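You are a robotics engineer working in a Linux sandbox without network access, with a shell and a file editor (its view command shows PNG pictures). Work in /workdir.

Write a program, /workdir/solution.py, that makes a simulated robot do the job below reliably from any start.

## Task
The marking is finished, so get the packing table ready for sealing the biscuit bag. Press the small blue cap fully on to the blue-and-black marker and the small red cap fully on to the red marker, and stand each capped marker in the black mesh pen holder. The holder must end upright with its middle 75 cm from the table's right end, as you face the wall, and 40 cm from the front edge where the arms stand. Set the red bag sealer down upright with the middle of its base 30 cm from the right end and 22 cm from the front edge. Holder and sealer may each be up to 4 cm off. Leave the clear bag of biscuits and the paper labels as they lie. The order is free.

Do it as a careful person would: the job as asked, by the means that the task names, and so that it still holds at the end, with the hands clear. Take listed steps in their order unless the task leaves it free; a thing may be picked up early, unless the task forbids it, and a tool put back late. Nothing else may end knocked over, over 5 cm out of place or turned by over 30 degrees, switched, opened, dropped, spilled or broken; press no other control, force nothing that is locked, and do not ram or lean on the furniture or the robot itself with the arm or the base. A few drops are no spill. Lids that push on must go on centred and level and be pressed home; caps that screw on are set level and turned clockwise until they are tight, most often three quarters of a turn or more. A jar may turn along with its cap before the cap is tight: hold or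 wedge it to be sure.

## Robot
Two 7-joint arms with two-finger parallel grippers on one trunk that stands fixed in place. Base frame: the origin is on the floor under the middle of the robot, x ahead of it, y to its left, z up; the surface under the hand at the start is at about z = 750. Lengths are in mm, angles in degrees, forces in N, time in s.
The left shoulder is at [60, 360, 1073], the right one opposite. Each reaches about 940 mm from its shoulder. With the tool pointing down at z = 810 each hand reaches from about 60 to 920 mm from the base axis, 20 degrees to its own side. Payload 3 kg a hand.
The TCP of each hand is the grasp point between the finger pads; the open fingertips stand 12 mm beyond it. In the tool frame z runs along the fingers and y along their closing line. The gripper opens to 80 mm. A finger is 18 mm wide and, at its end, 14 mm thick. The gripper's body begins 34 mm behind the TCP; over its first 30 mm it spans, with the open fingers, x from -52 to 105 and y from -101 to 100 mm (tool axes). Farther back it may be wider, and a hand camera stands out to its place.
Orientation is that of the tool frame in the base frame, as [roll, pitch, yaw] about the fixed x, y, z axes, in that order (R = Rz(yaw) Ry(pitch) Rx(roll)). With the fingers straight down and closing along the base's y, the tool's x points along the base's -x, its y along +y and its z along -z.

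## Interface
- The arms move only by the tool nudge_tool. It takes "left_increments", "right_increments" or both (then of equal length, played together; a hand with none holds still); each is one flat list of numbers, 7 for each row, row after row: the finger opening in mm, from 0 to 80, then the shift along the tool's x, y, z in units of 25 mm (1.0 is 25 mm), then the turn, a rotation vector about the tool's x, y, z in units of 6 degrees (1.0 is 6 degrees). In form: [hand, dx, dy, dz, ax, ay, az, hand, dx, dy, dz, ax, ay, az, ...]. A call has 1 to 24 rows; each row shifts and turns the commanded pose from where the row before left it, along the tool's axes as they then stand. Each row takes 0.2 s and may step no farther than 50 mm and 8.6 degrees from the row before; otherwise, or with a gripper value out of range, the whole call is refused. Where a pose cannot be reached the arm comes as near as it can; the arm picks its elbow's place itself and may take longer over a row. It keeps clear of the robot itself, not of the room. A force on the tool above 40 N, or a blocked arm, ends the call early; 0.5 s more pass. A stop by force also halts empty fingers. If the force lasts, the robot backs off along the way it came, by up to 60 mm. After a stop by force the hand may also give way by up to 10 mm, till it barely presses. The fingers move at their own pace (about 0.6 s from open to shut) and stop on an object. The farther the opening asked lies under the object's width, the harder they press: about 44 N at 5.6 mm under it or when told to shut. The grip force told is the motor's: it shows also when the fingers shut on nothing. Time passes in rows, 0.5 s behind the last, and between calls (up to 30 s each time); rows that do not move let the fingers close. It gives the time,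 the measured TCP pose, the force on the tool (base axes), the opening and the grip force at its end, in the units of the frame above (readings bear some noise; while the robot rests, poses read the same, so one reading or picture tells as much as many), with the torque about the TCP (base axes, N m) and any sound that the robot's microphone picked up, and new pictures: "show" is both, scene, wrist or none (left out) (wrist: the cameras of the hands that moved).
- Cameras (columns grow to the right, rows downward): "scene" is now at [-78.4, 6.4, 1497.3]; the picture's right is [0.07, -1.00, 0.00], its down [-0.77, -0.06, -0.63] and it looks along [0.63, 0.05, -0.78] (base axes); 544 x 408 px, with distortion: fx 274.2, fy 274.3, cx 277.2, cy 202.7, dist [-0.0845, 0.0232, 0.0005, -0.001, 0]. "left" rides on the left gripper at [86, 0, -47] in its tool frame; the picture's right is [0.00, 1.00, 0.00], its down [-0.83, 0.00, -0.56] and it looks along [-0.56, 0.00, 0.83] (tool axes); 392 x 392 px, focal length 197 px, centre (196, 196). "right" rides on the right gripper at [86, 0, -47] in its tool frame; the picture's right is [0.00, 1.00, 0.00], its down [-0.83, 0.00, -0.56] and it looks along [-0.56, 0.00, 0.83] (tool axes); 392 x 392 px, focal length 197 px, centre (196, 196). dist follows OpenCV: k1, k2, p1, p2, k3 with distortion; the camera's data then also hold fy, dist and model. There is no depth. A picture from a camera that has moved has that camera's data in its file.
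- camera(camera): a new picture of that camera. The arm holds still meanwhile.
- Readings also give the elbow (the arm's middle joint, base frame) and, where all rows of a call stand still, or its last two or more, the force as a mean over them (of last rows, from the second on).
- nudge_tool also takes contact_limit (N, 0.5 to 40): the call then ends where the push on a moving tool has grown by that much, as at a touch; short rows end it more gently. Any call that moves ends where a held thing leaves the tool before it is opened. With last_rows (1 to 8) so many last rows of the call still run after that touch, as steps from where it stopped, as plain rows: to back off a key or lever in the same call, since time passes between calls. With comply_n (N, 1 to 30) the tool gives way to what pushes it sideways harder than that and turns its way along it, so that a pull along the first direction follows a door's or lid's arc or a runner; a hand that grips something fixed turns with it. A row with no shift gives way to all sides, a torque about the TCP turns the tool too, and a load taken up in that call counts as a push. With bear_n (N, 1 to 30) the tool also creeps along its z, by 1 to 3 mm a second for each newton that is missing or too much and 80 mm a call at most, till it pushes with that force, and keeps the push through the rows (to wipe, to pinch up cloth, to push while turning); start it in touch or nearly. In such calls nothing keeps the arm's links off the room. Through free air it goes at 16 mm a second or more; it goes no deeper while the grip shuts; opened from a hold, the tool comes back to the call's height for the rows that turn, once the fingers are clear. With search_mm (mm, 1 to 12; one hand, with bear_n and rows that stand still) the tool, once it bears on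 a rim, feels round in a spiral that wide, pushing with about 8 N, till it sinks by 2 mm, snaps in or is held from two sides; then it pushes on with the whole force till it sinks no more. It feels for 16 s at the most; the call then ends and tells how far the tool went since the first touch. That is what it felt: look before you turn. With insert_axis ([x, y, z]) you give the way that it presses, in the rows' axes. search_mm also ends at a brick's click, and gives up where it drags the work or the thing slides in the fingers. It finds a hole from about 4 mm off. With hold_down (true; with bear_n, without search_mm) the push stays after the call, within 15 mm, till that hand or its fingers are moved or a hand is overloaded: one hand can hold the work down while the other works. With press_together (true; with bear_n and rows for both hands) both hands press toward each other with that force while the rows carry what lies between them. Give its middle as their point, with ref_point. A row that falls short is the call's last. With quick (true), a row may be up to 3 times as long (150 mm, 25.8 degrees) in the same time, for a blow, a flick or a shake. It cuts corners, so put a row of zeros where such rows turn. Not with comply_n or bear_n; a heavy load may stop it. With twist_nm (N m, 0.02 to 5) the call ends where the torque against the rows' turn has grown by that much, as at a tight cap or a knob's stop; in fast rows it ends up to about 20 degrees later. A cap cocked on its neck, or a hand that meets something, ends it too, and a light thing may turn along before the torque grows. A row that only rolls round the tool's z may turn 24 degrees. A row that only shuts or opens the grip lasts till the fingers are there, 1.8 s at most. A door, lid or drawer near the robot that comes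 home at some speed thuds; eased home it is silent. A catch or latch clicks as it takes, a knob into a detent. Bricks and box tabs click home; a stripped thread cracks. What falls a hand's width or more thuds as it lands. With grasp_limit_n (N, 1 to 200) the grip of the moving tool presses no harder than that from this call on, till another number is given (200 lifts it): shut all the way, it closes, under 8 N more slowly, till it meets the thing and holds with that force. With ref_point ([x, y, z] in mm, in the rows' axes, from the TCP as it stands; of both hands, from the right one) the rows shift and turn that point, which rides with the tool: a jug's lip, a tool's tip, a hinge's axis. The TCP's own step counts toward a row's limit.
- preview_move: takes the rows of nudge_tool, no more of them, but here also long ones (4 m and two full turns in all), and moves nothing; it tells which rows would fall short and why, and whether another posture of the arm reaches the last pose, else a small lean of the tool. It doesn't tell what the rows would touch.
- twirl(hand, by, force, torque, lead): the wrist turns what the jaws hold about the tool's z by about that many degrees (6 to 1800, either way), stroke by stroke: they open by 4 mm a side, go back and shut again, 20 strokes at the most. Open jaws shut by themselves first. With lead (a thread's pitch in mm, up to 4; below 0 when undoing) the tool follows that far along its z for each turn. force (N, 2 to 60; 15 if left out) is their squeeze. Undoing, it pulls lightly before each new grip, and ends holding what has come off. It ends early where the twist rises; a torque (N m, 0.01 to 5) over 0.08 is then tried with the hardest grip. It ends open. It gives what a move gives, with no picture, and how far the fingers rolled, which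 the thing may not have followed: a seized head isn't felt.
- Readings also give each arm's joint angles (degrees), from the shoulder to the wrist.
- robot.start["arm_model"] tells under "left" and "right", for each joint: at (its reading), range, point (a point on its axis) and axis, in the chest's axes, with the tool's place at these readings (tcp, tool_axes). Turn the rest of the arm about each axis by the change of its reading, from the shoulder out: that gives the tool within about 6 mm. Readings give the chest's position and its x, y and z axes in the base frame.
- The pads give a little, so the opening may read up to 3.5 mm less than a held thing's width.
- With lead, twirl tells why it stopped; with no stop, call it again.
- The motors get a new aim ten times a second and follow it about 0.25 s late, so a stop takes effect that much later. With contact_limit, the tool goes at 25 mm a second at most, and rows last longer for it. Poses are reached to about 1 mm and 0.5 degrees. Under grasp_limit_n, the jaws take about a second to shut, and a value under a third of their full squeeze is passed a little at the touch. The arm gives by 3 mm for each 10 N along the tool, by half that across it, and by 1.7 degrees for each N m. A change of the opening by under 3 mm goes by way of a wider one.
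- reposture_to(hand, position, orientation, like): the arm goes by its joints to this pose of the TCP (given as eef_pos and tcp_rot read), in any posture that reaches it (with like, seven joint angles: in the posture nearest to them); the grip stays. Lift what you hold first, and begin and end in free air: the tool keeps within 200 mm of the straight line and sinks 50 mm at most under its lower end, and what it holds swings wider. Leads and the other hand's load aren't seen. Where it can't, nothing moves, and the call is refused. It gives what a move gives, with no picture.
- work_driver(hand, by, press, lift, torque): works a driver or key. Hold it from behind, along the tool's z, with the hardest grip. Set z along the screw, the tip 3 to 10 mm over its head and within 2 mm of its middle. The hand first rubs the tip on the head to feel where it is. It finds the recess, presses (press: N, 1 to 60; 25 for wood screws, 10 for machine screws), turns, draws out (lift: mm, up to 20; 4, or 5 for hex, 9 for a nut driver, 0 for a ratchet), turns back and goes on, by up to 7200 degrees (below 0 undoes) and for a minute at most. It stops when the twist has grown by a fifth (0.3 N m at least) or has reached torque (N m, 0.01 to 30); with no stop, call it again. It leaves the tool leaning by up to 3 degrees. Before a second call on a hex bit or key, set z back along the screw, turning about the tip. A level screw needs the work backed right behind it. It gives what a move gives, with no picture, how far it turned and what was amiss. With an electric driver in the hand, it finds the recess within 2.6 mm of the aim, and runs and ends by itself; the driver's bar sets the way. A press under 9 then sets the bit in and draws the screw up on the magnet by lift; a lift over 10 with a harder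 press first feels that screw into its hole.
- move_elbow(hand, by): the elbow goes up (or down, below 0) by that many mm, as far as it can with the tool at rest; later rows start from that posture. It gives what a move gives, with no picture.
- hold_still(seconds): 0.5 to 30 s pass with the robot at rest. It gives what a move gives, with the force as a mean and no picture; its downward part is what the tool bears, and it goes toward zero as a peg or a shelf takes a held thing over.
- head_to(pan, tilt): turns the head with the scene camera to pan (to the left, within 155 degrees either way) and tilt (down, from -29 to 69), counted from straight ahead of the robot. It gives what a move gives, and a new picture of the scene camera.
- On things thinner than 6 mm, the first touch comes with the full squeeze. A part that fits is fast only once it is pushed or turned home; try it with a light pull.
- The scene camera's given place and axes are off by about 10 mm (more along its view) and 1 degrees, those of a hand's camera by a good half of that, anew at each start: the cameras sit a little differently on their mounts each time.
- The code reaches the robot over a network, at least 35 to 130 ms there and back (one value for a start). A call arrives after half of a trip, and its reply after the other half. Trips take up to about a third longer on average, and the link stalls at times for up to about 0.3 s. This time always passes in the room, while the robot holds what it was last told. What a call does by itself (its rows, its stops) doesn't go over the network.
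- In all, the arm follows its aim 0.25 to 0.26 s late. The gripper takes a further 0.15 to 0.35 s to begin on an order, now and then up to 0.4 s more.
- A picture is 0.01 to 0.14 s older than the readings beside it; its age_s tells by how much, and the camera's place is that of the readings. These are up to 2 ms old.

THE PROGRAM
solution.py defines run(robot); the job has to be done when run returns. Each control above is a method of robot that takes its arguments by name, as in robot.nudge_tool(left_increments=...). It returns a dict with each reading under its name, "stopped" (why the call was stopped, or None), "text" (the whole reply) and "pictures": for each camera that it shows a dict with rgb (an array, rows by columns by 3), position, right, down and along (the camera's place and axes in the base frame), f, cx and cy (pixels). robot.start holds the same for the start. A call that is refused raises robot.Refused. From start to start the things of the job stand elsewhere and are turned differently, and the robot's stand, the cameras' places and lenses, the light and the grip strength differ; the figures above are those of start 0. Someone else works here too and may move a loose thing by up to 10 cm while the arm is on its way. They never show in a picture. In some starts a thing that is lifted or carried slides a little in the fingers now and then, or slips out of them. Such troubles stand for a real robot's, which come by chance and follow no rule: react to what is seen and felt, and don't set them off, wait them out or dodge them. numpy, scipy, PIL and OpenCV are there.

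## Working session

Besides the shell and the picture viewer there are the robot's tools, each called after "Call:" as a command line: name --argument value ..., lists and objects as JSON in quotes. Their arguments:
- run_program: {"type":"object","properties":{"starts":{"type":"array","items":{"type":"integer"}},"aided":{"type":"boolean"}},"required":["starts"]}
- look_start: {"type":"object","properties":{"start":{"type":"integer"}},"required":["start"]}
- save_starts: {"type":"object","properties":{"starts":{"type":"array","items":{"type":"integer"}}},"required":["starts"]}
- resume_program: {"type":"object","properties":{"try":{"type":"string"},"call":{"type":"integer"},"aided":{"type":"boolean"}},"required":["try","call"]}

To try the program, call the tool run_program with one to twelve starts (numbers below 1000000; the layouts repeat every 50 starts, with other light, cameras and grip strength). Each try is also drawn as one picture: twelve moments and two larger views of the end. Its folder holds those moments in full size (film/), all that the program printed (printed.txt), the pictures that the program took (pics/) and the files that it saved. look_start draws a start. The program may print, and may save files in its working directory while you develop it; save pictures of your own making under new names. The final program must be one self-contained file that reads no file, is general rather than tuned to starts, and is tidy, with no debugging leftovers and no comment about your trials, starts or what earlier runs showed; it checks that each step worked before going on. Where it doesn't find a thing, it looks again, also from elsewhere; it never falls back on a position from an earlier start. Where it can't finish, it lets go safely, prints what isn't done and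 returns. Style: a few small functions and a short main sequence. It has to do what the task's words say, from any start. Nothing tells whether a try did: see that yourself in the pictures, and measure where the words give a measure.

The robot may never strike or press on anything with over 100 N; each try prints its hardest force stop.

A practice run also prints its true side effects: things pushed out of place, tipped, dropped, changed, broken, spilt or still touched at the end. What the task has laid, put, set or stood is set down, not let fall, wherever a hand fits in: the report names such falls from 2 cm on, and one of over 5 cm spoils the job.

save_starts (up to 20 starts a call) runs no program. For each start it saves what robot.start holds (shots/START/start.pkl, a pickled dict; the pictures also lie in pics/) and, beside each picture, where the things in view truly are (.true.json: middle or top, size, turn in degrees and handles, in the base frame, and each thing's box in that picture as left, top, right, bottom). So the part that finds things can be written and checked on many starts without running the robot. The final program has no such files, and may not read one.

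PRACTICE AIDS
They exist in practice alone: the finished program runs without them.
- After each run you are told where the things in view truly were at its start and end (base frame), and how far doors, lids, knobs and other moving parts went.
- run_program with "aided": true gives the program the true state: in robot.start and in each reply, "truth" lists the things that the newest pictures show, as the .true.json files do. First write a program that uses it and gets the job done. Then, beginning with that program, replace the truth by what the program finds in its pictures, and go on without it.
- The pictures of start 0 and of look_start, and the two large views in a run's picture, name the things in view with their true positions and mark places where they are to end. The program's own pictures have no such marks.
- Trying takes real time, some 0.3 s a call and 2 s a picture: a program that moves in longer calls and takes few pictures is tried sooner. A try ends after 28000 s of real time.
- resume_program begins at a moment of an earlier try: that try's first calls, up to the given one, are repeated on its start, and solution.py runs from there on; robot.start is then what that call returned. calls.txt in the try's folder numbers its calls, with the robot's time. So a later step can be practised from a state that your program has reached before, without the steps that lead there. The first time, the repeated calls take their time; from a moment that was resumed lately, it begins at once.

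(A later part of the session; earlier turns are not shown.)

```bash
cd /workdir && sed -n 950,1365p solution.py
```

```text
def on_bag(cell, thing):
    bag = cell.things["bag"]
    return thing.small and bag.pose is not None and bag.distance(thing.pose[None, :3, 3])[0] < 30


def approach(arm, thing, only_to_move, onward):
    """Bring the hand over a thing and look at it from there; returns the pose at which to grasp it, and the view."""
    may_touch = [thing, arm.cell.things["bag"]] if only_to_move and on_bag(arm.cell, thing) else [thing]
    for _ in range(4):
        options = sorted(grasps(thing, thing.pose, only_to_move),
                         key=lambda G: awkwardness(arm, G) + apart(G, thing.pose) / 4)
        planned = options[arm.reach([[raised(G, HOVER), G, *onward(G)] for G in options], may_touch)]
        view = arm.look()
        sight(arm.cell, thing, [view])
        miss, grasp = min(((apart(G, planned) + norm(turn_between(G, planned)), G)
                           for G in grasps(thing, thing.pose, only_to_move)), key=lambda pair: pair[0])
        if miss < 14 and arm.room(arm.balls([grasp], arm.opening), may_touch) > 0:
            return grasp, view
    raise Setback(f"the {thing.name} does not stay put")


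def ease_aside(arm, grasp, view):
    """Slide a lying rod away from something flat beside it, such as the sealer's cord, that is in a finger's way."""
    def in_the_way(side):
        strip = place(grasp, box(range(-30, 31, 3), range(8 * side, 60 * side, 2 * side), (0,)))
        strip[:, 2] = TABLE_Z
        return clutter([view], strip)

    arm.set_fingers(JAWS["marker"])
    arm.move(raised(grasp, 5), 2)
    arm.set_fingers(0)
    arm.move(arm.pose @ pose(Y * 28 * min((1, -1), key=in_the_way)), 3, contact_limit=5)


def pick(arm, thing, only_to_move=False, onward=lambda G: []):
    """Grasp a thing on the table and lift it a little. onward gives poses that the hand must then be able to reach."""
    if thing.pose is None:
        raise Setback(f"the {thing.name} was not found")
    untwist(arm)
    arm.opening = JAWS[thing.kind]
    grasp, view = approach(arm, thing, only_to_move, onward)
    arm.settle(raised(grasp, 28), 0.8)
    near = raised(grasp, 5)
    if not arm.play(glide(arm.pose, near, 3) + glide(near, grasp, 0.5), contact_limit=3) and apart(arm.pose, grasp) > 1:
        arm.move(grasp, 0.5, contact_limit=3)
    short = arm.pose[2, 3] - grasp[2, 3]
    if only_to_move and on_bag(arm.cell, thing):
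        arm.move(raised(arm.pose, 2))  # it lies higher there, and the film must not be pinched
        short = 0
    width = arm.set_fingers(0) if short < 2.2 else 0
    if not 0.5 * thing.width < width < 1.1 * thing.width + 1.6:
        if is_lying(thing.pose) and (2.2 <= short < 7 or width > thing.width):
            ease_aside(arm, grasp, view)
        let_go(arm)
        raise Setback(f"the {thing.name} was missed")
    arm.load, arm.taken_at, arm.hold = thing, arm.pose, inv(arm.pose) @ thing.pose
    if thing.small:
        arm.hold = centred(arm.hold)
    arm.cell.put(thing, None)
    arm.move(raised(arm.pose, LIFT), 8)
    if thing.kind == "sealer" and arm.read("force")[2] > -5:
        raise Setback("the sealer did not come off the table")


def centred(hold):
    """Closing fingers bring a rod to lie midway between them; its y axis is taken along their closing line."""
    axis = hold[:3, 2] * [1, 0, 1]
    return aimed(hold[:3, 3] * [1, 0, 1], axis, np.cross(axis, Y))


def let_go(arm):
    """Open the fingers and draw the hand up."""
    thing, arm.load = arm.load, None
    if thing:
        arm.cell.put(thing, arm.pose @ arm.hold)
    arm.set_fingers(min(OPEN, arm.read("gripper_width") + (30 if arm.read("gripper_width") > 15 else 16)))
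    arm.move(raised(arm.pose, HOVER), 20)


def touch_down(arm, goal):
    """Lower the load until it rests, which is expected at the goal; returns how much higher it did."""
    force = {"sealer": 6, "holder": 2.5}.get(arm.load.kind, 2)
    if arm.pose[2, 3] < goal[2, 3] + 30 or not arm.move(raised(goal, 12), 4, contact_limit=force):
        arm.move(raised(goal, -16), 1.5, contact_limit=force)
    return arm.pose[2, 3] - goal[2, 3]


def shifted(T, spot, turn):
    """The move along the table that brings the pose T to a point and turns it there."""
    return pose(spot, Z * turn) @ pose((*-T[:2, 3], -TABLE_Z))


def set_down(arm, places, lift=LIFT):
    """Set the load down as it was picked up, at the first of these places (a point and a turn) that can be done."""
    thing, T = arm.load, arm.taken_at @ arm.hold
    rise = TABLE_Z - place(T, np.vstack([solid for _, solid in thing.shape]))[:, 2].min() if thing.small else 0
    goals = [raised(shifted(T, spot, turn) @ arm.taken_at, rise) for spot, turn in places]
    touch_down(arm, goals[arm.reach([[raised(G, lift), G] for G in goals], step=25, contact_limit=5)])
    let_go(arm)


def lay_down(arm):
    """Empty the hand: a small thing goes back to its place or to a free spot, else the load is lowered where it is."""
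    if arm.load and arm.load.small:
        home = np.r_[(arm.taken_at @ arm.hold)[:2, 3], TABLE_Z]
        spots = sorted([home, *free_spots(arm.cell)], key=lambda spot: arm.cell.near_labels([spot])[0])
        with suppress(Setback):
            stand_by(arm.other)
        with suppress(Setback):
            set_down(arm, product(spots, (0, 45, -45, 90, -90, 180)))
    if arm.load:
        touch_down(arm, raised(arm.pose, arm.taken_at[2, 3] - arm.pose[2, 3]))
        let_go(arm)


def carry(cell, thing, spots):
    """Carry the holder or the sealer to the first of these points of the table that can be done."""
    arm, bag = cell.left if thing.kind == "holder" else cell.right, cell.things["bag"].pose
    swing = thing.pose[:3, 0] * (10 if thing.kind == "sealer" else 0)  # the sealer swings back as it hangs
    lay_down(arm)
    stand_by(arm.other)
    pick(arm, thing, onward=lambda G: [raised(G, 45), raised(pose(spots[0] - thing.pose[:3, 3]) @ G, 45)])
    lift = LIFT
    if thing.kind == "sealer" and bag is not None and cord_crosses(cell.views, bag):
        lift = CORD_LIFT
        arm.move(raised(arm.taken_at, lift), 10)
    set_down(arm, product(spots + swing, (0, 20, -20, 45, -45, 90, -90)), lift)
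    sight(cell, thing, [arm.look()])


def handy_places(arm, thing):
    """Free spots, each with a turn, at which this arm could take the thing for its work."""
    def awkward(spot, turn):
        return min((awkwardness(arm, G) for G in grasps(thing, shifted(thing.pose, spot, turn) @ thing.pose)[:4]
                    if arm.can_do([raised(G, HOVER), G], 15, JAWS[thing.kind], [thing, arm.other])), default=np.inf)

    places = list(product(free_spots(arm.cell)[:20:2], range(-150, 181, 30)))
    costs = [awkward(spot, turn) + number / 6 for number, (spot, turn) in enumerate(places)]
    return [places[number] for number in np.argsort(costs) if costs[number] < np.inf]


def make_handy(arm, thing):
    """Move a rod that the arm cannot take as it lies to a better place, or else make room round it."""
    places = handy_places(arm, thing)
    for wanted, helper in product([places[:1], places[4:5], []] if places else [], (arm, arm.other)):
        moves = [np.eye(4)] + [shifted(thing.pose, spot, turn) for spot, turn in wanted]
        lay_down(helper)
        stand_by(helper.other)
        with suppress(NoWay):
            pick(helper, thing, True, lambda G: [raised(move @ G, 45) for move in moves])
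        if helper.load:
            if helper is not arm or is_lying(helper.taken_at @ helper.hold):  # a standing cap is gripped as for work
                set_down(helper, places)
            return
    make_room(arm, thing)


def make_room(arm, thing):
    """Move the holder or the sealer away from a rod, if that frees a grasp."""
    def free_grasps(without):
        return sum(arm.can_do([raised(G, HOVER), G], 4, JAWS[thing.kind], [thing, arm.other, without])
                   for G in grasps(thing, thing.pose) + grasps(thing, thing.pose, True))

    big = max((None, arm.cell.things["holder"], arm.cell.things["sealer"]), key=free_grasps)
    if big is None:
        raise Setback(f"the {thing.name} cannot be reached")
    away = heading(big.pose[:3, 3] - thing.pose[:3, 3])
    spots = [big.pose[:3, 3] + pose(turn=Z * (away + turn))[:3, 0] * 110 for turn in (0, 40, -40, 80, -80)]
    carry(arm.cell, big, sorted(spots, key=lambda spot: max(0, norm(spot[:2]) - 820)))


def fetch(arm, thing):
    """Have a marker or a cap in this hand, gripped so that it can be worked with."""
    for _ in range(3):
        if arm.load is thing:
            return
        lay_down(arm)
        stand_by(arm.other)
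        try:
            pick(arm, thing)
        except NoWay:
            make_handy(arm, thing)
    if arm.load is not thing:
        raise Setback(f"the {thing.name} cannot be reached")


# ---------------------------------------------------------------- capping and standing a marker

STAND_OFF = 44.0
# Sideways shifts with which the cap is offered, in the marker's frame; both are measured anew at each (0, 0).
OFFERS = ((0, 0), (0, 2), (0, -2), (0, 0), (1.8, 1), (-1.8, -1), (1.8, -1), (-1.8, 1), (0, 0), (0, 3.8), (0, -3.8))


def cap_hand(cell, marker_pose, roll, gap, aside=(0, 0)):
    """The left hand's pose that puts the cap this far before its seat on the marker."""
    return marker_pose @ pose((*aside, gap), Z * roll) @ SEATED @ inv(cell.left.hold)


def meet(cell):
    """Bring marker and cap face to face, low over free table, the hands crossed; returns the roll between them."""
    left, right = cell.left, cell.right
    for margin, height, spot, roll in product((25, 8), (85, 150), free_spots(cell, touching=False), (-90, 90)):
        T = aimed(spot + Z * height, Y + Z, Z)
        mine = T @ inv(right.hold)
        way = [cap_hand(cell, T, roll, *at) for at in ((STAND_OFF + 30,), side_view(roll), (STAND_OFF,), (-10,))]
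        if (right.can_do([mine, mine @ pose(Z * -50)], margin, 25, [left])
                and left.can_do(way, margin, 10, [right])):
            with suppress(NoWay):
                left.reach([way])
                right.reach([[mine]])
                return roll
    raise NoWay("no room to bring the hands together")


def side_view(roll):
    return 32, (-36, -30 * np.sign(roll))


def measure_holds(cell, roll, afresh):
    """Each hand's camera shows how the other one's rod sits between the fingers.

    The cap shows less well, so how it was picked up still counts, unless it is to be measured afresh.
    """
    left, right = cell.left, cell.right
    marker_views = []
    for at in (side_view(roll), (STAND_OFF,)):
        left.move(cap_hand(cell, right.pose @ right.hold, roll, *at))
        own = left.look()
        marker_views.append(own.relative_to(right.pose))
    cap_views = [view.relative_to(left.pose) for view in (own, right.look())]
    right.hold = find_hold(right.load.shape, marker_views, right.hold, (16, 6), 21)
    seen = find_hold(left.load.shape, cap_views, left.hold, (8, 10), 12 if afresh else 0)
    if not afresh:
        seen[0, 3] = (seen[0, 3] + left.hold[0, 3]) / 2
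    left.hold = seen


def bite(hold):
    """How far in from the edge of the fingertips a rod's axis runs."""
    at, axis = hold[:3, 3], hold[:3, 2]
    return FINGERTIP * abs(axis[0]) + 8 * abs(axis[2]) - norm(np.cross(at, axis))


def gap_left(cell):
    """How far the cap still is from its seat."""
    return (inv(cell.right.pose @ cell.right.hold) @ cell.left.pose @ cell.left.hold)[2, 3] - CAP_SEAT


def press_cap_on(cell, roll):
    """Feel the tip into the cap and press until it snaps home; returns whether it did."""
    left, right = cell.left, cell.right
    cell.snapped = False
    for number, aside in enumerate(OFFERS):
        if aside == (0, 0):
            measure_holds(cell, roll, number > 0 or is_lying(left.taken_at @ left.hold))
            if bite(right.hold) < 2.2:
                raise Setback(f"the {right.load.name} has slid too far out to be pressed on")
        marker = right.pose @ right.hold
        left.settle(cap_hand(cell, marker, roll, 30, aside))
        if not left.move(cap_hand(cell, marker, roll, 16, aside), 2, contact_limit=3) or gap_left(cell) < 19:
            for force in (13, 10):
                left.move(cap_hand(cell, marker, roll, -14, aside), 2, contact_limit=force)
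                if cell.snapped and abs(left.read("force") @ marker[:3, 2]) > 8:
                    break
        if cell.snapped:
            left.move(pose(marker[:3, 2] * abs(left.read("force") @ marker[:3, 2]) / 3) @ left.pose)
            return True
        left.move(cap_hand(cell, marker, roll, 34, aside), 8)
    return False


def draw_cap_off(cell, marker, cap):
    """Take a cap that may be only loosely on into the left hand, so that it can be pressed on anew."""
    left, right = cell.left, cell.right
    fetch(right, marker)
    lay_down(left)
    stand_by(right)
    left.opening, left.hold = JAWS["cap"], centred(pose(Z * 5))
    roll = meet(cell)
    T = right.pose @ right.hold
    left.move(cap_hand(cell, T, roll, 3), 3, contact_limit=3)
    if left.set_fingers(0) > 0.5 * cap.width:
        left.load, left.taken_at = cap, hand_down(free_spots(cell)[0] + Z * CAP_GRIP)
    left.move(cap_hand(cell, T, roll, STAND_OFF), 3)
    if left.load is not cap:
        raise Setback(f"the {cap.name} was missed")
    marker.set_capped(False)


def cap_marker(cell, marker, cap):
    """Put a marker's cap on, and leave the marker hanging by its cap from the left hand."""
    left, right = cell.left, cell.right
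    if marker.capped:
        draw_cap_off(cell, marker, cap)
    for arm, thing in ((right, marker), (left, cap)) * 2:
        fetch(arm, thing)
    if left.load is not cap:
        raise Setback("the hands keep getting in each other's way")
    stand_by(right)
    if not press_cap_on(cell, meet(cell)):
        if is_lying(left.taken_at @ left.hold):
            left.hold = left.hold @ END_FOR_END
        raise Setback(f"the {cap.name} did not go on")
    marker.set_capped(True)
    marker.seated, right.load = True, None
    left.load, left.hold = marker, centred(left.hold @ inv(SEATED))
    left.taken_at = hand_down(left.pose[:3, 3], -90, -55)
    right.set_fingers(26)
    right.move(right.pose @ pose(Z * -50))


def ways_in(cell):
    """For each free corner of the holder: poses of the marker above the rim, and leaning in that corner."""
    left, holder = cell.left, cell.things["holder"].pose
    toward = left.shoulder - holder[:3, 3]
    feet = [holder @ pose(turn=Z * corner) @ pose((21, 0, HOLDER_FLOOR + 0.8), Y * 11) for corner in range(45, 360, 90)]
    feet = [T for T in feet if all(apart(T @ pose(Z * TIP), other.pose) > 30 for other in cell.stowed())]
    ways = []
    for slant, foot, roll in product((0, 16), feet, range(0, 360, 30)):
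        above = pose(turn=np.cross(Z, toward) / norm(toward[:2]) * slant) @ foot
        above[:3, 3] = foot[:3, 3] + Z * 108
        way = [T @ pose(Z * TIP, Z * roll) for T in (above, foot)]
        ways.append((slant + awkwardness(left, way[1] @ inv(left.hold)), way))
    return [way for _, way in sorted(ways, key=lambda pair: pair[0])]


def side_look(cell):
    """A view of the holder and of the marker above it, from the right hand and along the left one's closing line."""
    line, holder = cell.left.pose[:3, 1], cell.things["holder"].pose[:3, 3]
    yaw = heading(line * np.sign(line @ (holder - cell.right.shoulder)))
    cell.right.opening = OPEN
    cell.right.reach([[hand_down(holder + place(pose(turn=Z * (yaw + off)), (-back, 0, up)), yaw + off, pitch)]
                      for off, (back, up, pitch) in product((0, -20, 20, -40, 40, -60, 60),
                                                            ((230, 300, 25), (260, 380, 20), (320, 400, 25)))])
    return cell.right.look()


def stand_marker(cell, marker):
    """Lower the marker that hangs from the left hand into the holder and let it go."""
    left, holder = cell.left, cell.things["holder"]
    for _ in range(4):
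        stand_by(cell.right)
        ways = ways_in(cell)
        way = ways[left.reach([[T @ inv(left.hold) for T in way] for way in ways], [holder])]
        before, hold, views = holder.pose, left.hold, [side_look(cell), left.look()]
        sight(cell, holder, views)
        left.hold = find_hold(marker.shape, [view.relative_to(left.pose) for view in views], hold, (6, 10), 48)
        if apart(before, holder.pose) > 10 or apart(hold, left.hold) > 10:
            continue
        above, goal = (pose(holder.pose[:3, 3] - before[:3, 3]) @ T @ inv(left.hold) for T in way)
        left.settle(above, 2)
        high = touch_down(left, goal)
        if abs(high) < 13:
            marker.in_holder = inv(holder.pose) @ left.pose @ left.hold
            let_go(left)
            if not shows_in_holder(cell, marker, [cell.right.look(), left.look()], needed=1):
                raise Setback(f"the {marker.name} is not seen in the holder")
            return
        left.move(above)
    raise Setback(f"the {marker.name} did not go into the holder")


# ---------------------------------------------------------------- the job

ROUNDS, TRIES = 50, 15


def do(cell, thing):
    if thing.kind != "marker":
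        return carry(cell, thing, [cell.goal(thing)])
    if thing.seated:
        fetch(cell.left, thing)
    else:
        cap_marker(cell, thing, cell.things[f"{thing.colour} cap"])
    return stand_marker(cell, thing)


def undone(cell):
    """The things that are not yet as they should be, in the order of the work."""
    def in_place(thing):
        if thing.kind == "marker":
            return thing.in_holder is not None
        return thing.pose is not None and norm(thing.pose[:3, 3] - cell.goal(thing)) < 24

    things = [cell.things[name] for name in ("holder", "red marker", "blue marker", "sealer")]
    return [thing for thing in things if not in_place(thing)]


def recover(cell):
    """Take both hands out of the way with nothing in them, an empty one first."""
    for arm in sorted((cell.left, cell.right), key=lambda arm: arm.load is not None):
        lay_down(arm)
        withdraw(arm)


def run(robot):
    cell, tries, troubled = Cell(robot), Counter(), False
    for _ in range(ROUNDS):
        try:
            if troubled:
                recover(cell)
                troubled = False
            survey(cell)
            work = [thing for thing in undone(cell) if tries[thing] < TRIES]
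            if not work:
                break
            for thing in sorted(work, key=lambda thing: tries[thing] // 3):
                tries[thing] += 1
                do(cell, thing)
        except (Setback, robot.Refused):
            troubled = True
    if troubled:
        with suppress(Setback, robot.Refused):
            recover(cell)
    left_over = ", ".join(thing.name for thing in undone(cell))
    print(f"Not done: {left_over}." if left_over else "The table is ready.")
```

Call:
run_program --starts '[980828,497726,952366,540133,671255,121663,629146,408291,898207,744099]'

```text
start 980828: the program ran to its end; ended at 504 s after 233 calls; force stops 0; side effects: none; picture: runs/049_start980828/film.png
truly, at the start (base frame, mm): mesh pen holder middle [728.0, 167.0, 796.0], turned 18.0 degrees; packing table top [740.0, 50.0, 750.0], turned -90.0 degrees; blue marker pen middle [455.0, 130.0, 755.0], turned -90.0 degrees; red marker pen middle [585.0, -200.0, 755.0], turned -90.0 degrees; bag sealer middle [743.0, -405.0, 789.0], turned -96.0 degrees; blue marker cap middle [650.0, 150.0, 763.0], turned -90.0 degrees; sticky label middle [620.0, 237.0, 752.0], turned -59.0 degrees; backing paper middle [620.0, 237.0, 750.0], turned -59.0 degrees; pillow biscuit middle [590.0, 16.0, 767.0], turned 23.0 degrees; pillow biscuit middle [559.0, 20.0, 755.0], turned -69.0 degrees; chocolate tart middle [604.0, 18.0, 756.0], turned -72.0 degrees; pillow biscuit middle [577.0, 15.0, 755.0], turned 16.0 degrees; pillow biscuit middle [584.0, -6.0, 765.0], turned 32.0 degrees; sealer arm middle [750.0, -335.0, 919.0], turned to 0.1 degrees (shut 0.0, open 70.0); pillow biscuit middle [582.0, 0.0, 755.0], turned 27.0 degrees; pillow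 biscuit middle [637.0, 4.0, 755.0], turned -52.0 degrees
truly, at the end (base frame, mm): mesh pen holder middle [796.0, 131.0, 796.0], turned 18.0 degrees; packing table top [740.0, 50.0, 750.0], turned -90.0 degrees; blue marker pen middle [778.0, 96.0, 818.0], turned 150.0 degrees; red marker pen middle [762.0, 148.0, 818.0], turned 5.0 degrees; bag sealer middle [615.0, -328.0, 789.0], turned -96.0 degrees; sealer arm middle [623.0, -258.0, 920.0], turned to -0.0 degrees (shut 0.0, open 70.0); sticky label middle [620.0, 237.0, 752.0], turned -59.0 degrees; red marker cap middle [748.0, 155.0, 872.0], turned -68.0 degrees; pillow biscuit middle [594.0, -56.0, 755.0], turned -102.0 degrees; blue marker cap middle [773.0, 83.0, 872.0], turned -130.0 degrees; chocolate tart middle [610.0, -32.0, 766.0], turned -33.0 degrees; pillow biscuit middle [559.0, 20.0, 755.0], turned -69.0 degrees; pillow biscuit middle [590.0, 16.0, 767.0], turned 23.0 degrees; pillow biscuit middle [634.0, -20.0, 755.0], turned -60.0 degrees; pillow biscuit middle [584.0, -6.0, 765.0], turned 32.0 degrees
truly, parts that move: sealer arm turns from 0 (shut) to 70 (open) degrees: 0.1 at the start, -0 to 0.1 on the way, -0 at the end; sealer timer dial turns from 0 (shut) to 270 (open) degrees: 77.1 at the start, 77.1 to 77.1 on the way, 77.1 at the end
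The table is ready.

start 497726: the program ran to its end; ended at 284 s after 143 calls; force stops 0; side effects: none; picture: runs/049_start497726/film.png
truly, at the start (base frame, mm): mesh pen holder middle [730.0, 246.0, 796.0], turned -115.0 degrees; packing table top [740.0, 50.0, 750.0], turned -90.0 degrees; blue marker pen middle [455.0, 130.0, 755.0], turned -90.0 degrees; red marker pen middle [585.0, -200.0, 755.0], turned -90.0 degrees; bag sealer middle [765.0, -213.0, 789.0], turned 99.0 degrees; sealer arm middle [776.0, -282.0, 919.0], turned to 0.2 degrees (shut 0.0, open 70.0); sticky label middle [620.0, 237.0, 752.0], turned -59.0 degrees; red marker cap middle [620.0, -150.0, 763.0], turned -90.0 degrees; blue marker cap middle [650.0, 150.0, 763.0], turned -90.0 degrees; pillow biscuit middle [594.0, -56.0, 755.0], turned -102.0 degrees; chocolate tart middle [610.0, -32.0, 766.0], turned -33.0 degrees; sealer timer dial middle [744.0, -87.0, 780.0], turned to 77.1 degrees (shut 0.0, open 270.0); pillow biscuit middle [584.0, -6.0, 765.0], turned 32.0 degrees; pillow biscuit middle [584.0, -17.0, 755.0], turned -3.0 degrees; pillow biscuit middle [634.0, -20.0, 755.0], turned -60.0 degrees; pillow biscuit middle [604.0, -10.0, 755.0], turned 20.0 degrees
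truly, at the end (base frame, mm): mesh pen holder middle [801.0, 137.0, 796.0], turned -114.0 degrees; packing table top [740.0, 50.0, 750.0], turned -90.0 degrees; blue marker pen middle [766.0, 123.0, 817.0], turned -175.0 degrees; red marker pen middle [788.0, 173.0, 818.0], turned -11.0 degrees; bag sealer middle [620.0, -303.0, 790.0], turned 99.0 degrees; sealer arm middle [634.0, -371.0, 921.0], turned to 0.2 degrees (shut 0.0, open 70.0); sealer timer dial middle [599.0, -176.0, 780.0], turned to 77.1 degrees (shut 0.0, open 270.0); sticky label middle [620.0, 237.0, 752.0], turned -59.0 degrees; red marker cap middle [780.0, 187.0, 871.0], turned -60.0 degrees; blue marker cap middle [749.0, 118.0, 871.0], turned -76.0 degrees; pillow biscuit middle [594.0, -56.0, 755.0], turned -102.0 degrees; chocolate tart middle [610.0, -32.0, 766.0], turned -33.0 degrees; pillow biscuit middle [559.0, 20.0, 755.0], turned -69.0 degrees; pillow biscuit middle [590.0, 16.0, 767.0], turned 23.0 degrees; pillow biscuit middle [634.0, -20.0, 755.0], turned -60.0 degrees
truly, parts that move: sealer arm turns from 0 (shut) to 70 (open) degrees: 0.2 at the start, -0 to 0.2 on the way, 0.2 at the end; sealer timer dial turns from 0 (shut) to 270 (open) degrees: 77.1 at the start, 77.1 to 77.1 on the way, 77.1 at the end; sealer switch pin slides from 0 (shut) to 5 (open) mm: -0 at the start, -0 to -0 on the way, -0 at the end
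The table is ready.

start 952366: the program ran to its end; ended at 370 s after 185 calls; force stops 0; side effects: none; picture: runs/049_start952366/film.png
truly, at the start (base frame, mm): mesh pen holder middle [676.0, 265.0, 796.0], turned 175.0 degrees; packing table top [690.0, 50.0, 750.0], turned -90.0 degrees; blue marker pen middle [404.0, 128.0, 755.0], turned -87.0 degrees; red marker pen middle [535.0, -200.0, 755.0], turned -90.0 degrees; bag sealer middle [808.0, -167.0, 789.0], turned 6.0 degrees; sealer arm middle [738.0, -175.0, 919.0], turned to 0.1 degrees (shut 0.0, open 70.0); red marker cap middle [570.0, -150.0, 763.0], turned -90.0 degrees; pillow biscuit middle [544.0, -56.0, 755.0], turned -102.0 degrees; chocolate tart middle [560.0, -32.0, 766.0], turned -32.0 degrees; pillow biscuit middle [534.0, -6.0, 765.0], turned 32.0 degrees; sticky label middle [570.0, 237.0, 752.0], turned -59.0 degrees; pillow biscuit middle [584.0, -20.0, 755.0], turned -60.0 degrees; pillow biscuit middle [534.0, -17.0, 755.0], turned -3.0 degrees; pillow biscuit middle [554.0, -10.0, 755.0], turned 20.0 degrees; pillow biscuit middle [572.0, -5.0, 755.0], turned -2.0 degrees; pillow biscuit middle [540.0, 16.0, 767.0], turned 23.0 degrees
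truly, at the end (base frame, mm): mesh pen holder middle [749.0, 135.0, 796.0], turned 175.0 degrees; packing table top [690.0, 50.0, 750.0], turned -90.0 degrees; blue marker pen middle [720.0, 110.0, 818.0], turned -180.0 degrees; red marker pen middle [724.0, 165.0, 818.0], turned -17.0 degrees; bag sealer middle [578.0, -316.0, 789.0], turned 7.0 degrees; sealer arm middle [508.0, -324.0, 919.0], turned to 0.2 degrees (shut 0.0, open 70.0); red marker cap middle [714.0, 176.0, 872.0], turned -71.0 degrees; sealer timer dial middle [705.0, -301.0, 780.0], turned to 77.1 degrees (shut 0.0, open 270.0); sticky label middle [570.0, 237.0, 752.0], turned -59.0 degrees; blue marker cap middle [708.0, 101.0, 872.0], turned -87.0 degrees; pillow biscuit middle [509.0, 22.0, 755.0], turned -74.0 degrees; pillow biscuit middle [543.0, -55.0, 755.0], turned -103.0 degrees; chocolate tart middle [560.0, -32.0, 766.0], turned -33.0 degrees; pillow biscuit middle [539.0, 18.0, 758.0], turned -166.0 degrees; pillow biscuit middle [526.0, 16.0, 755.0], turned 14.0 degrees; chocolate tart middle [562.0, 23.0, 756.0], turned -76.0 degrees
truly, parts that move: sealer arm turns from 0 (shut) to 70 (open) degrees: 0.1 at the start, -0 to 0.2 on the way, 0.2 at the end; sealer timer dial turns from 0 (shut) to 270 (open) degrees: 77.1 at the start, 77.1 to 77.1 on the way, 77.1 at the end
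The table is ready.

start 540133: the program ran to its end; ended at 288 s after 145 calls; force stops 0; side effects: none; picture: runs/049_start540133/film.png
truly, at the start (base frame, mm): mesh pen holder middle [704.0, 272.0, 796.0], turned -56.0 degrees; packing table top [690.0, 100.0, 750.0], turned -90.0 degrees; blue marker pen middle [405.0, 180.0, 755.0], turned -90.0 degrees; red marker pen middle [535.0, -150.0, 755.0], turned -90.0 degrees; bag sealer middle [702.0, -270.0, 789.0], turned -146.0 degrees; sealer arm middle [760.0, -230.0, 919.0], turned to 0.1 degrees (shut 0.0, open 70.0); sealer timer dial middle [596.0, -342.0, 780.0], turned to 77.1 degrees (shut 0.0, open 270.0); red marker cap middle [570.0, -100.0, 763.0], turned -90.0 degrees; blue marker cap middle [600.0, 200.0, 763.0], turned -90.0 degrees; sticky label middle [570.0, 287.0, 752.0], turned -59.0 degrees; backing paper middle [570.0, 287.0, 750.0], turned -59.0 degrees; pillow biscuit middle [540.0, 66.0, 767.0], turned 23.0 degrees; chocolate tart middle [554.0, 68.0, 756.0], turned -72.0 degrees; pillow biscuit middle [509.0, 71.0, 755.0], turned -69.0 degrees; pillow biscuit middle [527.0, 65.0, 755.0], turned 16.0 degrees; pillow biscuit middle [534.0, 44.0, 765.0], turned 32.0 degrees
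truly, at the end (base frame, mm): mesh pen holder middle [749.0, 182.0, 796.0], turned -55.0 degrees; packing table top [690.0, 100.0, 750.0], turned -90.0 degrees; blue marker pen middle [711.0, 189.0, 818.0], turned 143.0 degrees; red marker pen middle [756.0, 221.0, 818.0], turned -13.0 degrees; bag sealer middle [562.0, -272.0, 789.0], turned -146.0 degrees; sealer arm middle [620.0, -234.0, 919.0], turned to 0.5 degrees (shut 0.0, open 70.0); blue marker cap middle [696.0, 192.0, 872.0], turned -109.0 degrees; sticky label middle [570.0, 287.0, 752.0], turned -59.0 degrees; red marker cap middle [758.0, 235.0, 872.0], turned -60.0 degrees; sealer timer dial middle [455.0, -344.0, 780.0], turned to 77.1 degrees (shut 0.0, open 270.0); pillow biscuit middle [540.0, 66.0, 767.0], turned 23.0 degrees; pillow biscuit middle [509.0, 71.0, 755.0], turned -69.0 degrees; pillow biscuit middle [527.0, 65.0, 755.0], turned 16.0 degrees; chocolate tart middle [554.0, 68.0, 756.0], turned -72.0 degrees; pillow biscuit middle [534.0, 44.0, 765.0], turned 32.0 degrees; pillow biscuit middle [532.0, 50.0, 755.0], turned 27.0 degrees
truly, parts that move: sealer arm turns from 0 (shut) to 70 (open) degrees: 0.1 at the start, 0 to 0.5 on the way, 0.5 at the end; sealer timer dial turns from 0 (shut) to 270 (open) degrees: 77.1 at the start, 77.1 to 77.1 on the way, 77.1 at the end; sealer switch pin slides from 0 (shut) to 5 (open) mm: -0 at the start, -0 to -0 on the way, -0 at the end
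The table is ready.

start 671255: the program ran to its end; ended at 297 s after 146 calls; force stops 0; side effects: none; picture: runs/049_start671255/film.png
truly, at the start (base frame, mm): mesh pen holder middle [707.0, 379.0, 796.0], turned 123.0 degrees; packing table top [690.0, 100.0, 750.0], turned -90.0 degrees; blue marker pen middle [405.0, 180.0, 755.0], turned -90.0 degrees; red marker pen middle [535.0, -150.0, 755.0], turned -90.0 degrees; bag sealer middle [796.0, -241.0, 789.0], turned -15.0 degrees; sealer arm middle [728.0, -222.0, 919.0], turned to 0.1 degrees (shut 0.0, open 70.0); red marker cap middle [570.0, -100.0, 763.0], turned -90.0 degrees; blue marker cap middle [600.0, 200.0, 763.0], turned -90.0 degrees; sticky label middle [569.0, 287.0, 752.0], turned -59.0 degrees; backing paper middle [569.0, 287.0, 750.0], turned -59.0 degrees; chocolate tart middle [560.0, 18.0, 766.0], turned -33.0 degrees; pillow biscuit middle [544.0, -6.0, 755.0], turned -102.0 degrees; pillow biscuit middle [534.0, 44.0, 765.0], turned 32.0 degrees; pillow biscuit middle [534.0, 33.0, 755.0], turned -3.0 degrees; pillow biscuit middle [584.0, 30.0, 755.0], turned -60.0 degrees; pillow biscuit middle [540.0, 66.0, 767.0], turned 23.0 degrees
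truly, at the end (base frame, mm): mesh pen holder middle [751.0, 182.0, 796.0], turned 124.0 degrees; packing table top [690.0, 100.0, 750.0], turned -90.0 degrees; blue marker pen middle [744.0, 144.0, 818.0], turned 165.0 degrees; red marker pen middle [759.0, 221.0, 818.0], turned -9.0 degrees; bag sealer middle [580.0, -270.0, 791.0], turned -16.0 degrees; sealer arm middle [512.0, -251.0, 920.0], turned to 1.4 degrees (shut 0.0, open 70.0); sealer timer dial middle [704.0, -304.0, 785.0], turned to 77.1 degrees (shut 0.0, open 270.0); sticky label middle [569.0, 287.0, 752.0], turned -59.0 degrees; red marker cap middle [762.0, 235.0, 872.0], turned -61.0 degrees; blue marker cap middle [741.0, 130.0, 872.0], turned -79.0 degrees; pillow biscuit middle [540.0, 66.0, 767.0], turned 23.0 degrees; pillow biscuit middle [509.0, 71.0, 755.0], turned -69.0 degrees; pillow biscuit middle [527.0, 65.0, 755.0], turned 16.0 degrees; chocolate tart middle [554.0, 68.0, 756.0], turned -72.0 degrees; pillow biscuit middle [534.0, 44.0, 765.0], turned 32.0 degrees; pillow biscuit middle [532.0, 50.0, 755.0], turned 27.0 degrees
truly, parts that move: sealer arm turns from 0 (shut) to 70 (open) degrees: 0.1 at the start, -0 to 1.4 on the way, 1.4 at the end; sealer timer dial turns from 0 (shut) to 270 (open) degrees: 77.1 at the start, 77.1 to 77.1 on the way, 77.1 at the end
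The table is ready.

start 121663: the program ran to its end; ended at 291 s after 158 calls; force stops 0; side effects: none; picture: runs/049_start121663/film.png
truly, at the start (base frame, mm): mesh pen holder middle [747.0, 294.0, 796.0], turned -67.0 degrees; packing table top [740.0, 50.0, 750.0], turned -90.0 degrees; blue marker pen middle [455.0, 130.0, 755.0], turned -90.0 degrees; red marker pen middle [585.0, -200.0, 755.0], turned -90.0 degrees; bag sealer middle [838.0, -249.0, 789.0], turned -72.0 degrees; sealer arm middle [816.0, -182.0, 920.0], turned to 0.0 degrees (shut 0.0, open 70.0); red marker cap middle [620.0, -150.0, 763.0], turned -90.0 degrees; pillow biscuit middle [594.0, -56.0, 755.0], turned -102.0 degrees; sticky label middle [620.0, 237.0, 752.0], turned -59.0 degrees; backing paper middle [620.0, 237.0, 750.0], turned -59.0 degrees; chocolate tart middle [610.0, -32.0, 766.0], turned -33.0 degrees; pillow biscuit middle [599.0, -36.0, 755.0], turned -68.0 degrees; blue marker cap middle [650.0, 150.0, 763.0], turned -90.0 degrees; pillow biscuit middle [584.0, -6.0, 765.0], turned 32.0 degrees; pillow biscuit middle [584.0, -17.0, 755.0], turned -3.0 degrees; pillow biscuit middle [634.0, -20.0, 755.0], turned -60.0 degrees
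truly, at the end (base frame, mm): mesh pen holder middle [798.0, 133.0, 796.0], turned -67.0 degrees; packing table top [740.0, 50.0, 750.0], turned -90.0 degrees; blue marker pen middle [763.0, 147.0, 818.0], turned -168.0 degrees; red marker pen middle [784.0, 96.0, 818.0], turned -17.0 degrees; bag sealer middle [628.0, -324.0, 789.0], turned -71.0 degrees; sealer arm middle [605.0, -258.0, 919.0], turned to 0.3 degrees (shut 0.0, open 70.0); sticky label middle [620.0, 237.0, 752.0], turned -59.0 degrees; blue marker cap middle [748.0, 153.0, 871.0], turned -62.0 degrees; pillow biscuit middle [594.0, -56.0, 755.0], turned -102.0 degrees; red marker cap middle [778.0, 83.0, 873.0], turned -70.0 degrees; chocolate tart middle [610.0, -32.0, 766.0], turned -33.0 degrees; pillow biscuit middle [559.0, 20.0, 755.0], turned -69.0 degrees; pillow biscuit middle [590.0, 16.0, 767.0], turned 23.0 degrees
truly, parts that move: sealer arm turns from 0 (shut) to 70 (open) degrees: 0 at the start, 0 to 0.3 on the way, 0.3 at the end; sealer switch pin slides from 0 (shut) to 5 (open) mm: -0 at the start, -0 to -0 on the way, -0 at the end; sealer timer dial turns from 0 (shut) to 270 (open) degrees: 77.1 at the start, 77.1 to 77.1 on the way, 77.1 at the end
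The table is ready.

start 629146: the program ran to its end; ended at 290 s after 144 calls; force stops 0; side effects: none; picture: runs/049_start629146/film.png
truly, at the start (base frame, mm): mesh pen holder middle [632.0, 205.0, 796.0], turned -79.0 degrees; packing table top [640.0, 50.0, 750.0], turned -90.0 degrees; blue marker pen middle [355.0, 130.0, 755.0], turned -90.0 degrees; red marker pen middle [485.0, -200.0, 755.0], turned -90.0 degrees; bag sealer middle [635.0, -259.0, 789.0], turned 107.0 degrees; sealer arm middle [656.0, -326.0, 919.0], turned to 0.1 degrees (shut 0.0, open 70.0); sealer timer dial middle [597.0, -137.0, 780.0], turned to 77.1 degrees (shut 0.0, open 270.0); red marker cap middle [520.0, -150.0, 763.0], turned -90.0 degrees; blue marker cap middle [550.0, 150.0, 763.0], turned -90.0 degrees; sticky label middle [519.0, 237.0, 752.0], turned -59.0 degrees; backing paper middle [519.0, 237.0, 750.0], turned -59.0 degrees; pillow biscuit middle [494.0, -56.0, 755.0], turned -102.0 degrees; chocolate tart middle [510.0, -32.0, 766.0], turned -33.0 degrees; pillow biscuit middle [490.0, 16.0, 767.0], turned 23.0 degrees; pillow biscuit middle [499.0, -36.0, 755.0], turned -68.0 degrees; chocolate tart middle [504.0, 18.0, 756.0], turned -72.0 degrees
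truly, at the end (base frame, mm): mesh pen holder middle [700.0, 132.0, 796.0], turned -79.0 degrees; packing table top [640.0, 50.0, 750.0], turned -90.0 degrees; blue marker pen middle [679.0, 100.0, 818.0], turned 135.0 degrees; red marker pen middle [668.0, 153.0, 818.0], turned -2.0 degrees; bag sealer middle [517.0, -310.0, 789.0], turned 107.0 degrees; sealer arm middle [538.0, -377.0, 919.0], turned to 0.2 degrees (shut 0.0, open 70.0); red marker cap middle [655.0, 162.0, 872.0], turned -72.0 degrees; sticky label middle [519.0, 237.0, 752.0], turned -59.0 degrees; sealer timer dial middle [479.0, -188.0, 780.0], turned to 77.1 degrees (shut 0.0, open 270.0); pillow biscuit middle [490.0, 16.0, 767.0], turned 23.0 degrees; pillow biscuit middle [459.0, 21.0, 755.0], turned -69.0 degrees; chocolate tart middle [504.0, 18.0, 756.0], turned -72.0 degrees; pillow biscuit middle [477.0, 15.0, 755.0], turned 16.0 degrees; pillow biscuit middle [484.0, -6.0, 765.0], turned 32.0 degrees; chocolate tart middle [510.0, -32.0, 766.0], turned -33.0 degrees; pillow biscuit middle [494.0, -56.0, 755.0], turned -102.0 degrees
truly, parts that move: sealer arm turns from 0 (shut) to 70 (open) degrees: 0.1 at the start, -0 to 0.2 on the way, 0.2 at the end; sealer timer dial turns from 0 (shut) to 270 (open) degrees: 77.1 at the start, 77.1 to 77.1 on the way, 77.1 at the end; sealer switch pin slides from 0 (shut) to 5 (open) mm: -0 at the start, -0 to -0 on the way, -0 at the end
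The table is ready.

start 408291: the program ran to its end; ended at 290 s after 146 calls; force stops 0; side effects: none; picture: runs/049_start408291/film.png
truly, at the start (base frame, mm): mesh pen holder middle [664.0, 332.0, 796.0], turned -75.0 degrees; packing table top [690.0, 50.0, 750.0], turned -90.0 degrees; blue marker pen middle [405.0, 130.0, 755.0], turned -90.0 degrees; red marker pen middle [535.0, -200.0, 755.0], turned -90.0 degrees; bag sealer middle [784.0, -282.0, 789.0], turned -30.0 degrees; sealer arm middle [723.0, -247.0, 919.0], turned to 0.1 degrees (shut 0.0, open 70.0); red marker cap middle [570.0, -150.0, 763.0], turned -89.0 degrees; pillow biscuit middle [544.0, -56.0, 755.0], turned -102.0 degrees; chocolate tart middle [560.0, -32.0, 766.0], turned -33.0 degrees; pillow biscuit middle [569.0, -39.0, 755.0], turned -11.0 degrees; sticky label middle [570.0, 237.0, 752.0], turned -59.0 degrees; blue marker cap middle [600.0, 150.0, 763.0], turned -90.0 degrees; pillow biscuit middle [549.0, -36.0, 755.0], turned -68.0 degrees; pillow biscuit middle [584.0, -20.0, 755.0], turned -60.0 degrees; pillow biscuit middle [534.0, -6.0, 765.0], turned 32.0 degrees; pillow biscuit middle [534.0, -17.0, 755.0], turned -3.0 degrees
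truly, at the end (base frame, mm): mesh pen holder middle [751.0, 137.0, 796.0], turned -74.0 degrees; packing table top [690.0, 50.0, 750.0], turned -90.0 degrees; blue marker pen middle [733.0, 103.0, 818.0], turned 138.0 degrees; red marker pen middle [718.0, 156.0, 818.0], turned 6.0 degrees; bag sealer middle [576.0, -317.0, 789.0], turned -30.0 degrees; sealer arm middle [517.0, -282.0, 919.0], turned to 1.0 degrees (shut 0.0, open 70.0); red marker cap middle [704.0, 163.0, 872.0], turned -44.0 degrees; sticky label middle [570.0, 237.0, 752.0], turned -59.0 degrees; blue marker cap middle [725.0, 90.0, 872.0], turned -97.0 degrees; pillow biscuit middle [540.0, 16.0, 767.0], turned 23.0 degrees; pillow biscuit middle [509.0, 21.0, 755.0], turned -69.0 degrees; pillow biscuit middle [544.0, -56.0, 755.0], turned -102.0 degrees; chocolate tart middle [560.0, -32.0, 766.0], turned -33.0 degrees; pillow biscuit middle [527.0, 15.0, 755.0], turned 16.0 degrees; chocolate tart middle [554.0, 18.0, 756.0], turned -72.0 degrees; pillow biscuit middle [534.0, -6.0, 765.0], turned 32.0 degrees
truly, parts that move: sealer arm turns from 0 (shut) to 70 (open) degrees: 0.1 at the start, -0 to 1 on the way, 1 at the end
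The table is ready.

start 898207: the program ran to its end; ended at 299 s after 152 calls; force stops 0; side effects: none; picture: runs/049_start898207/film.png
truly, at the start (base frame, mm): mesh pen holder middle [679.0, 261.0, 796.0], turned -138.0 degrees; packing table top [690.0, 50.0, 750.0], turned -90.0 degrees; blue marker pen middle [405.0, 130.0, 755.0], turned -90.0 degrees; red marker pen middle [535.0, -200.0, 755.0], turned -90.0 degrees; bag sealer middle [763.0, -283.0, 789.0], turned -65.0 degrees; sealer arm middle [733.0, -219.0, 920.0], turned to 0.1 degrees (shut 0.0, open 70.0); red marker cap middle [570.0, -150.0, 763.0], turned -90.0 degrees; sticky label middle [569.0, 237.0, 752.0], turned -59.0 degrees; blue marker cap middle [600.0, 150.0, 763.0], turned -90.0 degrees; pillow biscuit middle [544.0, -56.0, 755.0], turned -102.0 degrees; chocolate tart middle [560.0, -32.0, 766.0], turned -33.0 degrees; pillow biscuit middle [549.0, -36.0, 755.0], turned -68.0 degrees; pillow biscuit middle [534.0, -6.0, 765.0], turned 32.0 degrees; pillow biscuit middle [584.0, -20.0, 755.0], turned -60.0 degrees; pillow biscuit middle [534.0, -17.0, 755.0], turned -3.0 degrees; pillow biscuit middle [554.0, -10.0, 755.0], turned 20.0 degrees
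truly, at the end (base frame, mm): mesh pen holder middle [748.0, 138.0, 796.0], turned -138.0 degrees; packing table top [690.0, 50.0, 750.0], turned -90.0 degrees; blue marker pen middle [750.0, 177.0, 818.0], turned 176.0 degrees; red marker pen middle [710.0, 140.0, 818.0], turned -32.0 degrees; bag sealer middle [572.0, -322.0, 789.0], turned -65.0 degrees; sealer arm middle [543.0, -259.0, 919.0], turned to 0.7 degrees (shut 0.0, open 70.0); red marker cap middle [694.0, 141.0, 872.0], turned -85.0 degrees; sticky label middle [569.0, 237.0, 752.0], turned -59.0 degrees; blue marker cap middle [751.0, 191.0, 873.0], turned -68.0 degrees; pillow biscuit middle [544.0, -56.0, 755.0], turned -102.0 degrees; chocolate tart middle [560.0, -32.0, 766.0], turned -33.0 degrees; pillow biscuit middle [540.0, 16.0, 767.0], turned 23.0 degrees; pillow biscuit middle [509.0, 21.0, 755.0], turned -69.0 degrees; pillow biscuit middle [527.0, 15.0, 755.0], turned 16.0 degrees; pillow biscuit middle [584.0, -20.0, 755.0], turned -60.0 degrees; chocolate tart middle [554.0, 18.0, 756.0], turned -72.0 degrees
truly, parts that move: sealer arm turns from 0 (shut) to 70 (open) degrees: 0.1 at the start, -0 to 0.7 on the way, 0.7 at the end; sealer timer dial turns from 0 (shut) to 270 (open) degrees: 77.1 at the start, 77.1 to 77.1 on the way, 77.1 at the end
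The table is ready.

start 744099: the program ran to its end; ended at 287 s after 157 calls; force stops 0; side effects: none; picture: runs/049_start744099/film.png
truly, at the start (base frame, mm): mesh pen holder middle [704.0, 328.0, 796.0], turned -31.0 degrees; packing table top [690.0, 50.0, 750.0], turned -90.0 degrees; blue marker pen middle [405.0, 130.0, 755.0], turned -90.0 degrees; red marker pen middle [535.0, -200.0, 755.0], turned -90.0 degrees; bag sealer middle [828.0, -272.0, 789.0], turned -9.0 degrees; sealer arm middle [758.0, -262.0, 919.0], turned to 0.1 degrees (shut 0.0, open 70.0); red marker cap middle [570.0, -150.0, 763.0], turned -90.0 degrees; sticky label middle [570.0, 237.0, 752.0], turned -59.0 degrees; pillow biscuit middle [544.0, -56.0, 755.0], turned -102.0 degrees; chocolate tart middle [560.0, -32.0, 766.0], turned -33.0 degrees; blue marker cap middle [600.0, 150.0, 763.0], turned -90.0 degrees; pillow biscuit middle [534.0, -6.0, 765.0], turned 32.0 degrees; pillow biscuit middle [534.0, -17.0, 755.0], turned -3.0 degrees; pillow biscuit middle [584.0, -20.0, 755.0], turned -60.0 degrees; pillow biscuit middle [554.0, -10.0, 755.0], turned 20.0 degrees; pillow biscuit middle [540.0, 16.0, 767.0], turned 23.0 degrees
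truly, at the end (base frame, mm): mesh pen holder middle [749.0, 138.0, 796.0], turned -31.0 degrees; packing table top [690.0, 50.0, 750.0], turned -90.0 degrees; blue marker pen middle [740.0, 175.0, 818.0], turned 163.0 degrees; red marker pen middle [712.0, 129.0, 818.0], turned -22.0 degrees; bag sealer middle [577.0, -313.0, 789.0], turned -9.0 degrees; sealer arm middle [508.0, -303.0, 920.0], turned to -0.0 degrees (shut 0.0, open 70.0); red marker cap middle [695.0, 125.0, 871.0], turned -69.0 degrees; blue marker cap middle [735.0, 190.0, 872.0], turned -84.0 degrees; sticky label middle [570.0, 237.0, 752.0], turned -59.0 degrees; pillow biscuit middle [540.0, 16.0, 767.0], turned 23.0 degrees; pillow biscuit middle [509.0, 21.0, 755.0], turned -69.0 degrees; pillow biscuit middle [544.0, -56.0, 755.0], turned -102.0 degrees; chocolate tart middle [560.0, -32.0, 766.0], turned -33.0 degrees; pillow biscuit middle [527.0, 15.0, 755.0], turned 16.0 degrees; chocolate tart middle [554.0, 18.0, 756.0], turned -72.0 degrees; pillow biscuit middle [534.0, -6.0, 765.0], turned 32.0 degrees
truly, parts that move: sealer arm turns from 0 (shut) to 70 (open) degrees: 0.1 at the start, -0 to 0.1 on the way, -0 at the end
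The table is ready.
```

```bash
cd /workdir && ls runs/049_start980828 && cat dev/calls.py | head -30 && for d in runs/049_*; do echo "$d snaps: $(grep -ci snap $d/calls.txt) thuds: $(grep -ci thud $d/calls.txt)"; done; head -5 runs/049_start980828/calls.txt | cut -c1-400
```

```text
calls.txt
film
film.png
pics
printed.txt
solution.py
"""python dev/calls.py RUN first last: one line a call"""
from util import *
start,log=pickle.load(open(sys.argv[1]+'/log.pkl','rb'))
for i in range(int(sys.argv[2])-1,min(len(log),int(sys.argv[3]))):
    n,k,r=log[i]
    if n!='nudge_tool': print(i+1,n,k); continue
    for h in ('left','right'):
        if h+'_increments' in k:
            print(i+1,h[0],len(k[h+'_increments'])//7,r[h+'_eef_pos'],r[h+'_tcp_rot'],'F',r[h+'_force'],'T',r[h+'_ft_torque'],'w',r[h+'_gripper_width'],r[h+'_grip_force'],k.get('contact_limit',''),(r['stopped'] or '')[14:60])
runs/049_start121663 snaps: 0 thuds: 0
runs/049_start408291 snaps: 0 thuds: 0
runs/049_start497726 snaps: 0 thuds: 0
runs/049_start540133 snaps: 0 thuds: 0
runs/049_start629146 snaps: 0 thuds: 0
runs/049_start671255 snaps: 0 thuds: 0
runs/049_start744099 snaps: 0 thuds: 0
runs/049_start898207 snaps: 0 thuds: 0
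runs/049_start952366 snaps: 0 thuds: 0
runs/049_start980828 snaps: 0 thuds: 0
1 2.5 s nudge_tool
2 2.6 s camera
3 4.7 s nudge_tool
4 4.8 s camera
5 7.7 s nudge_tool
```

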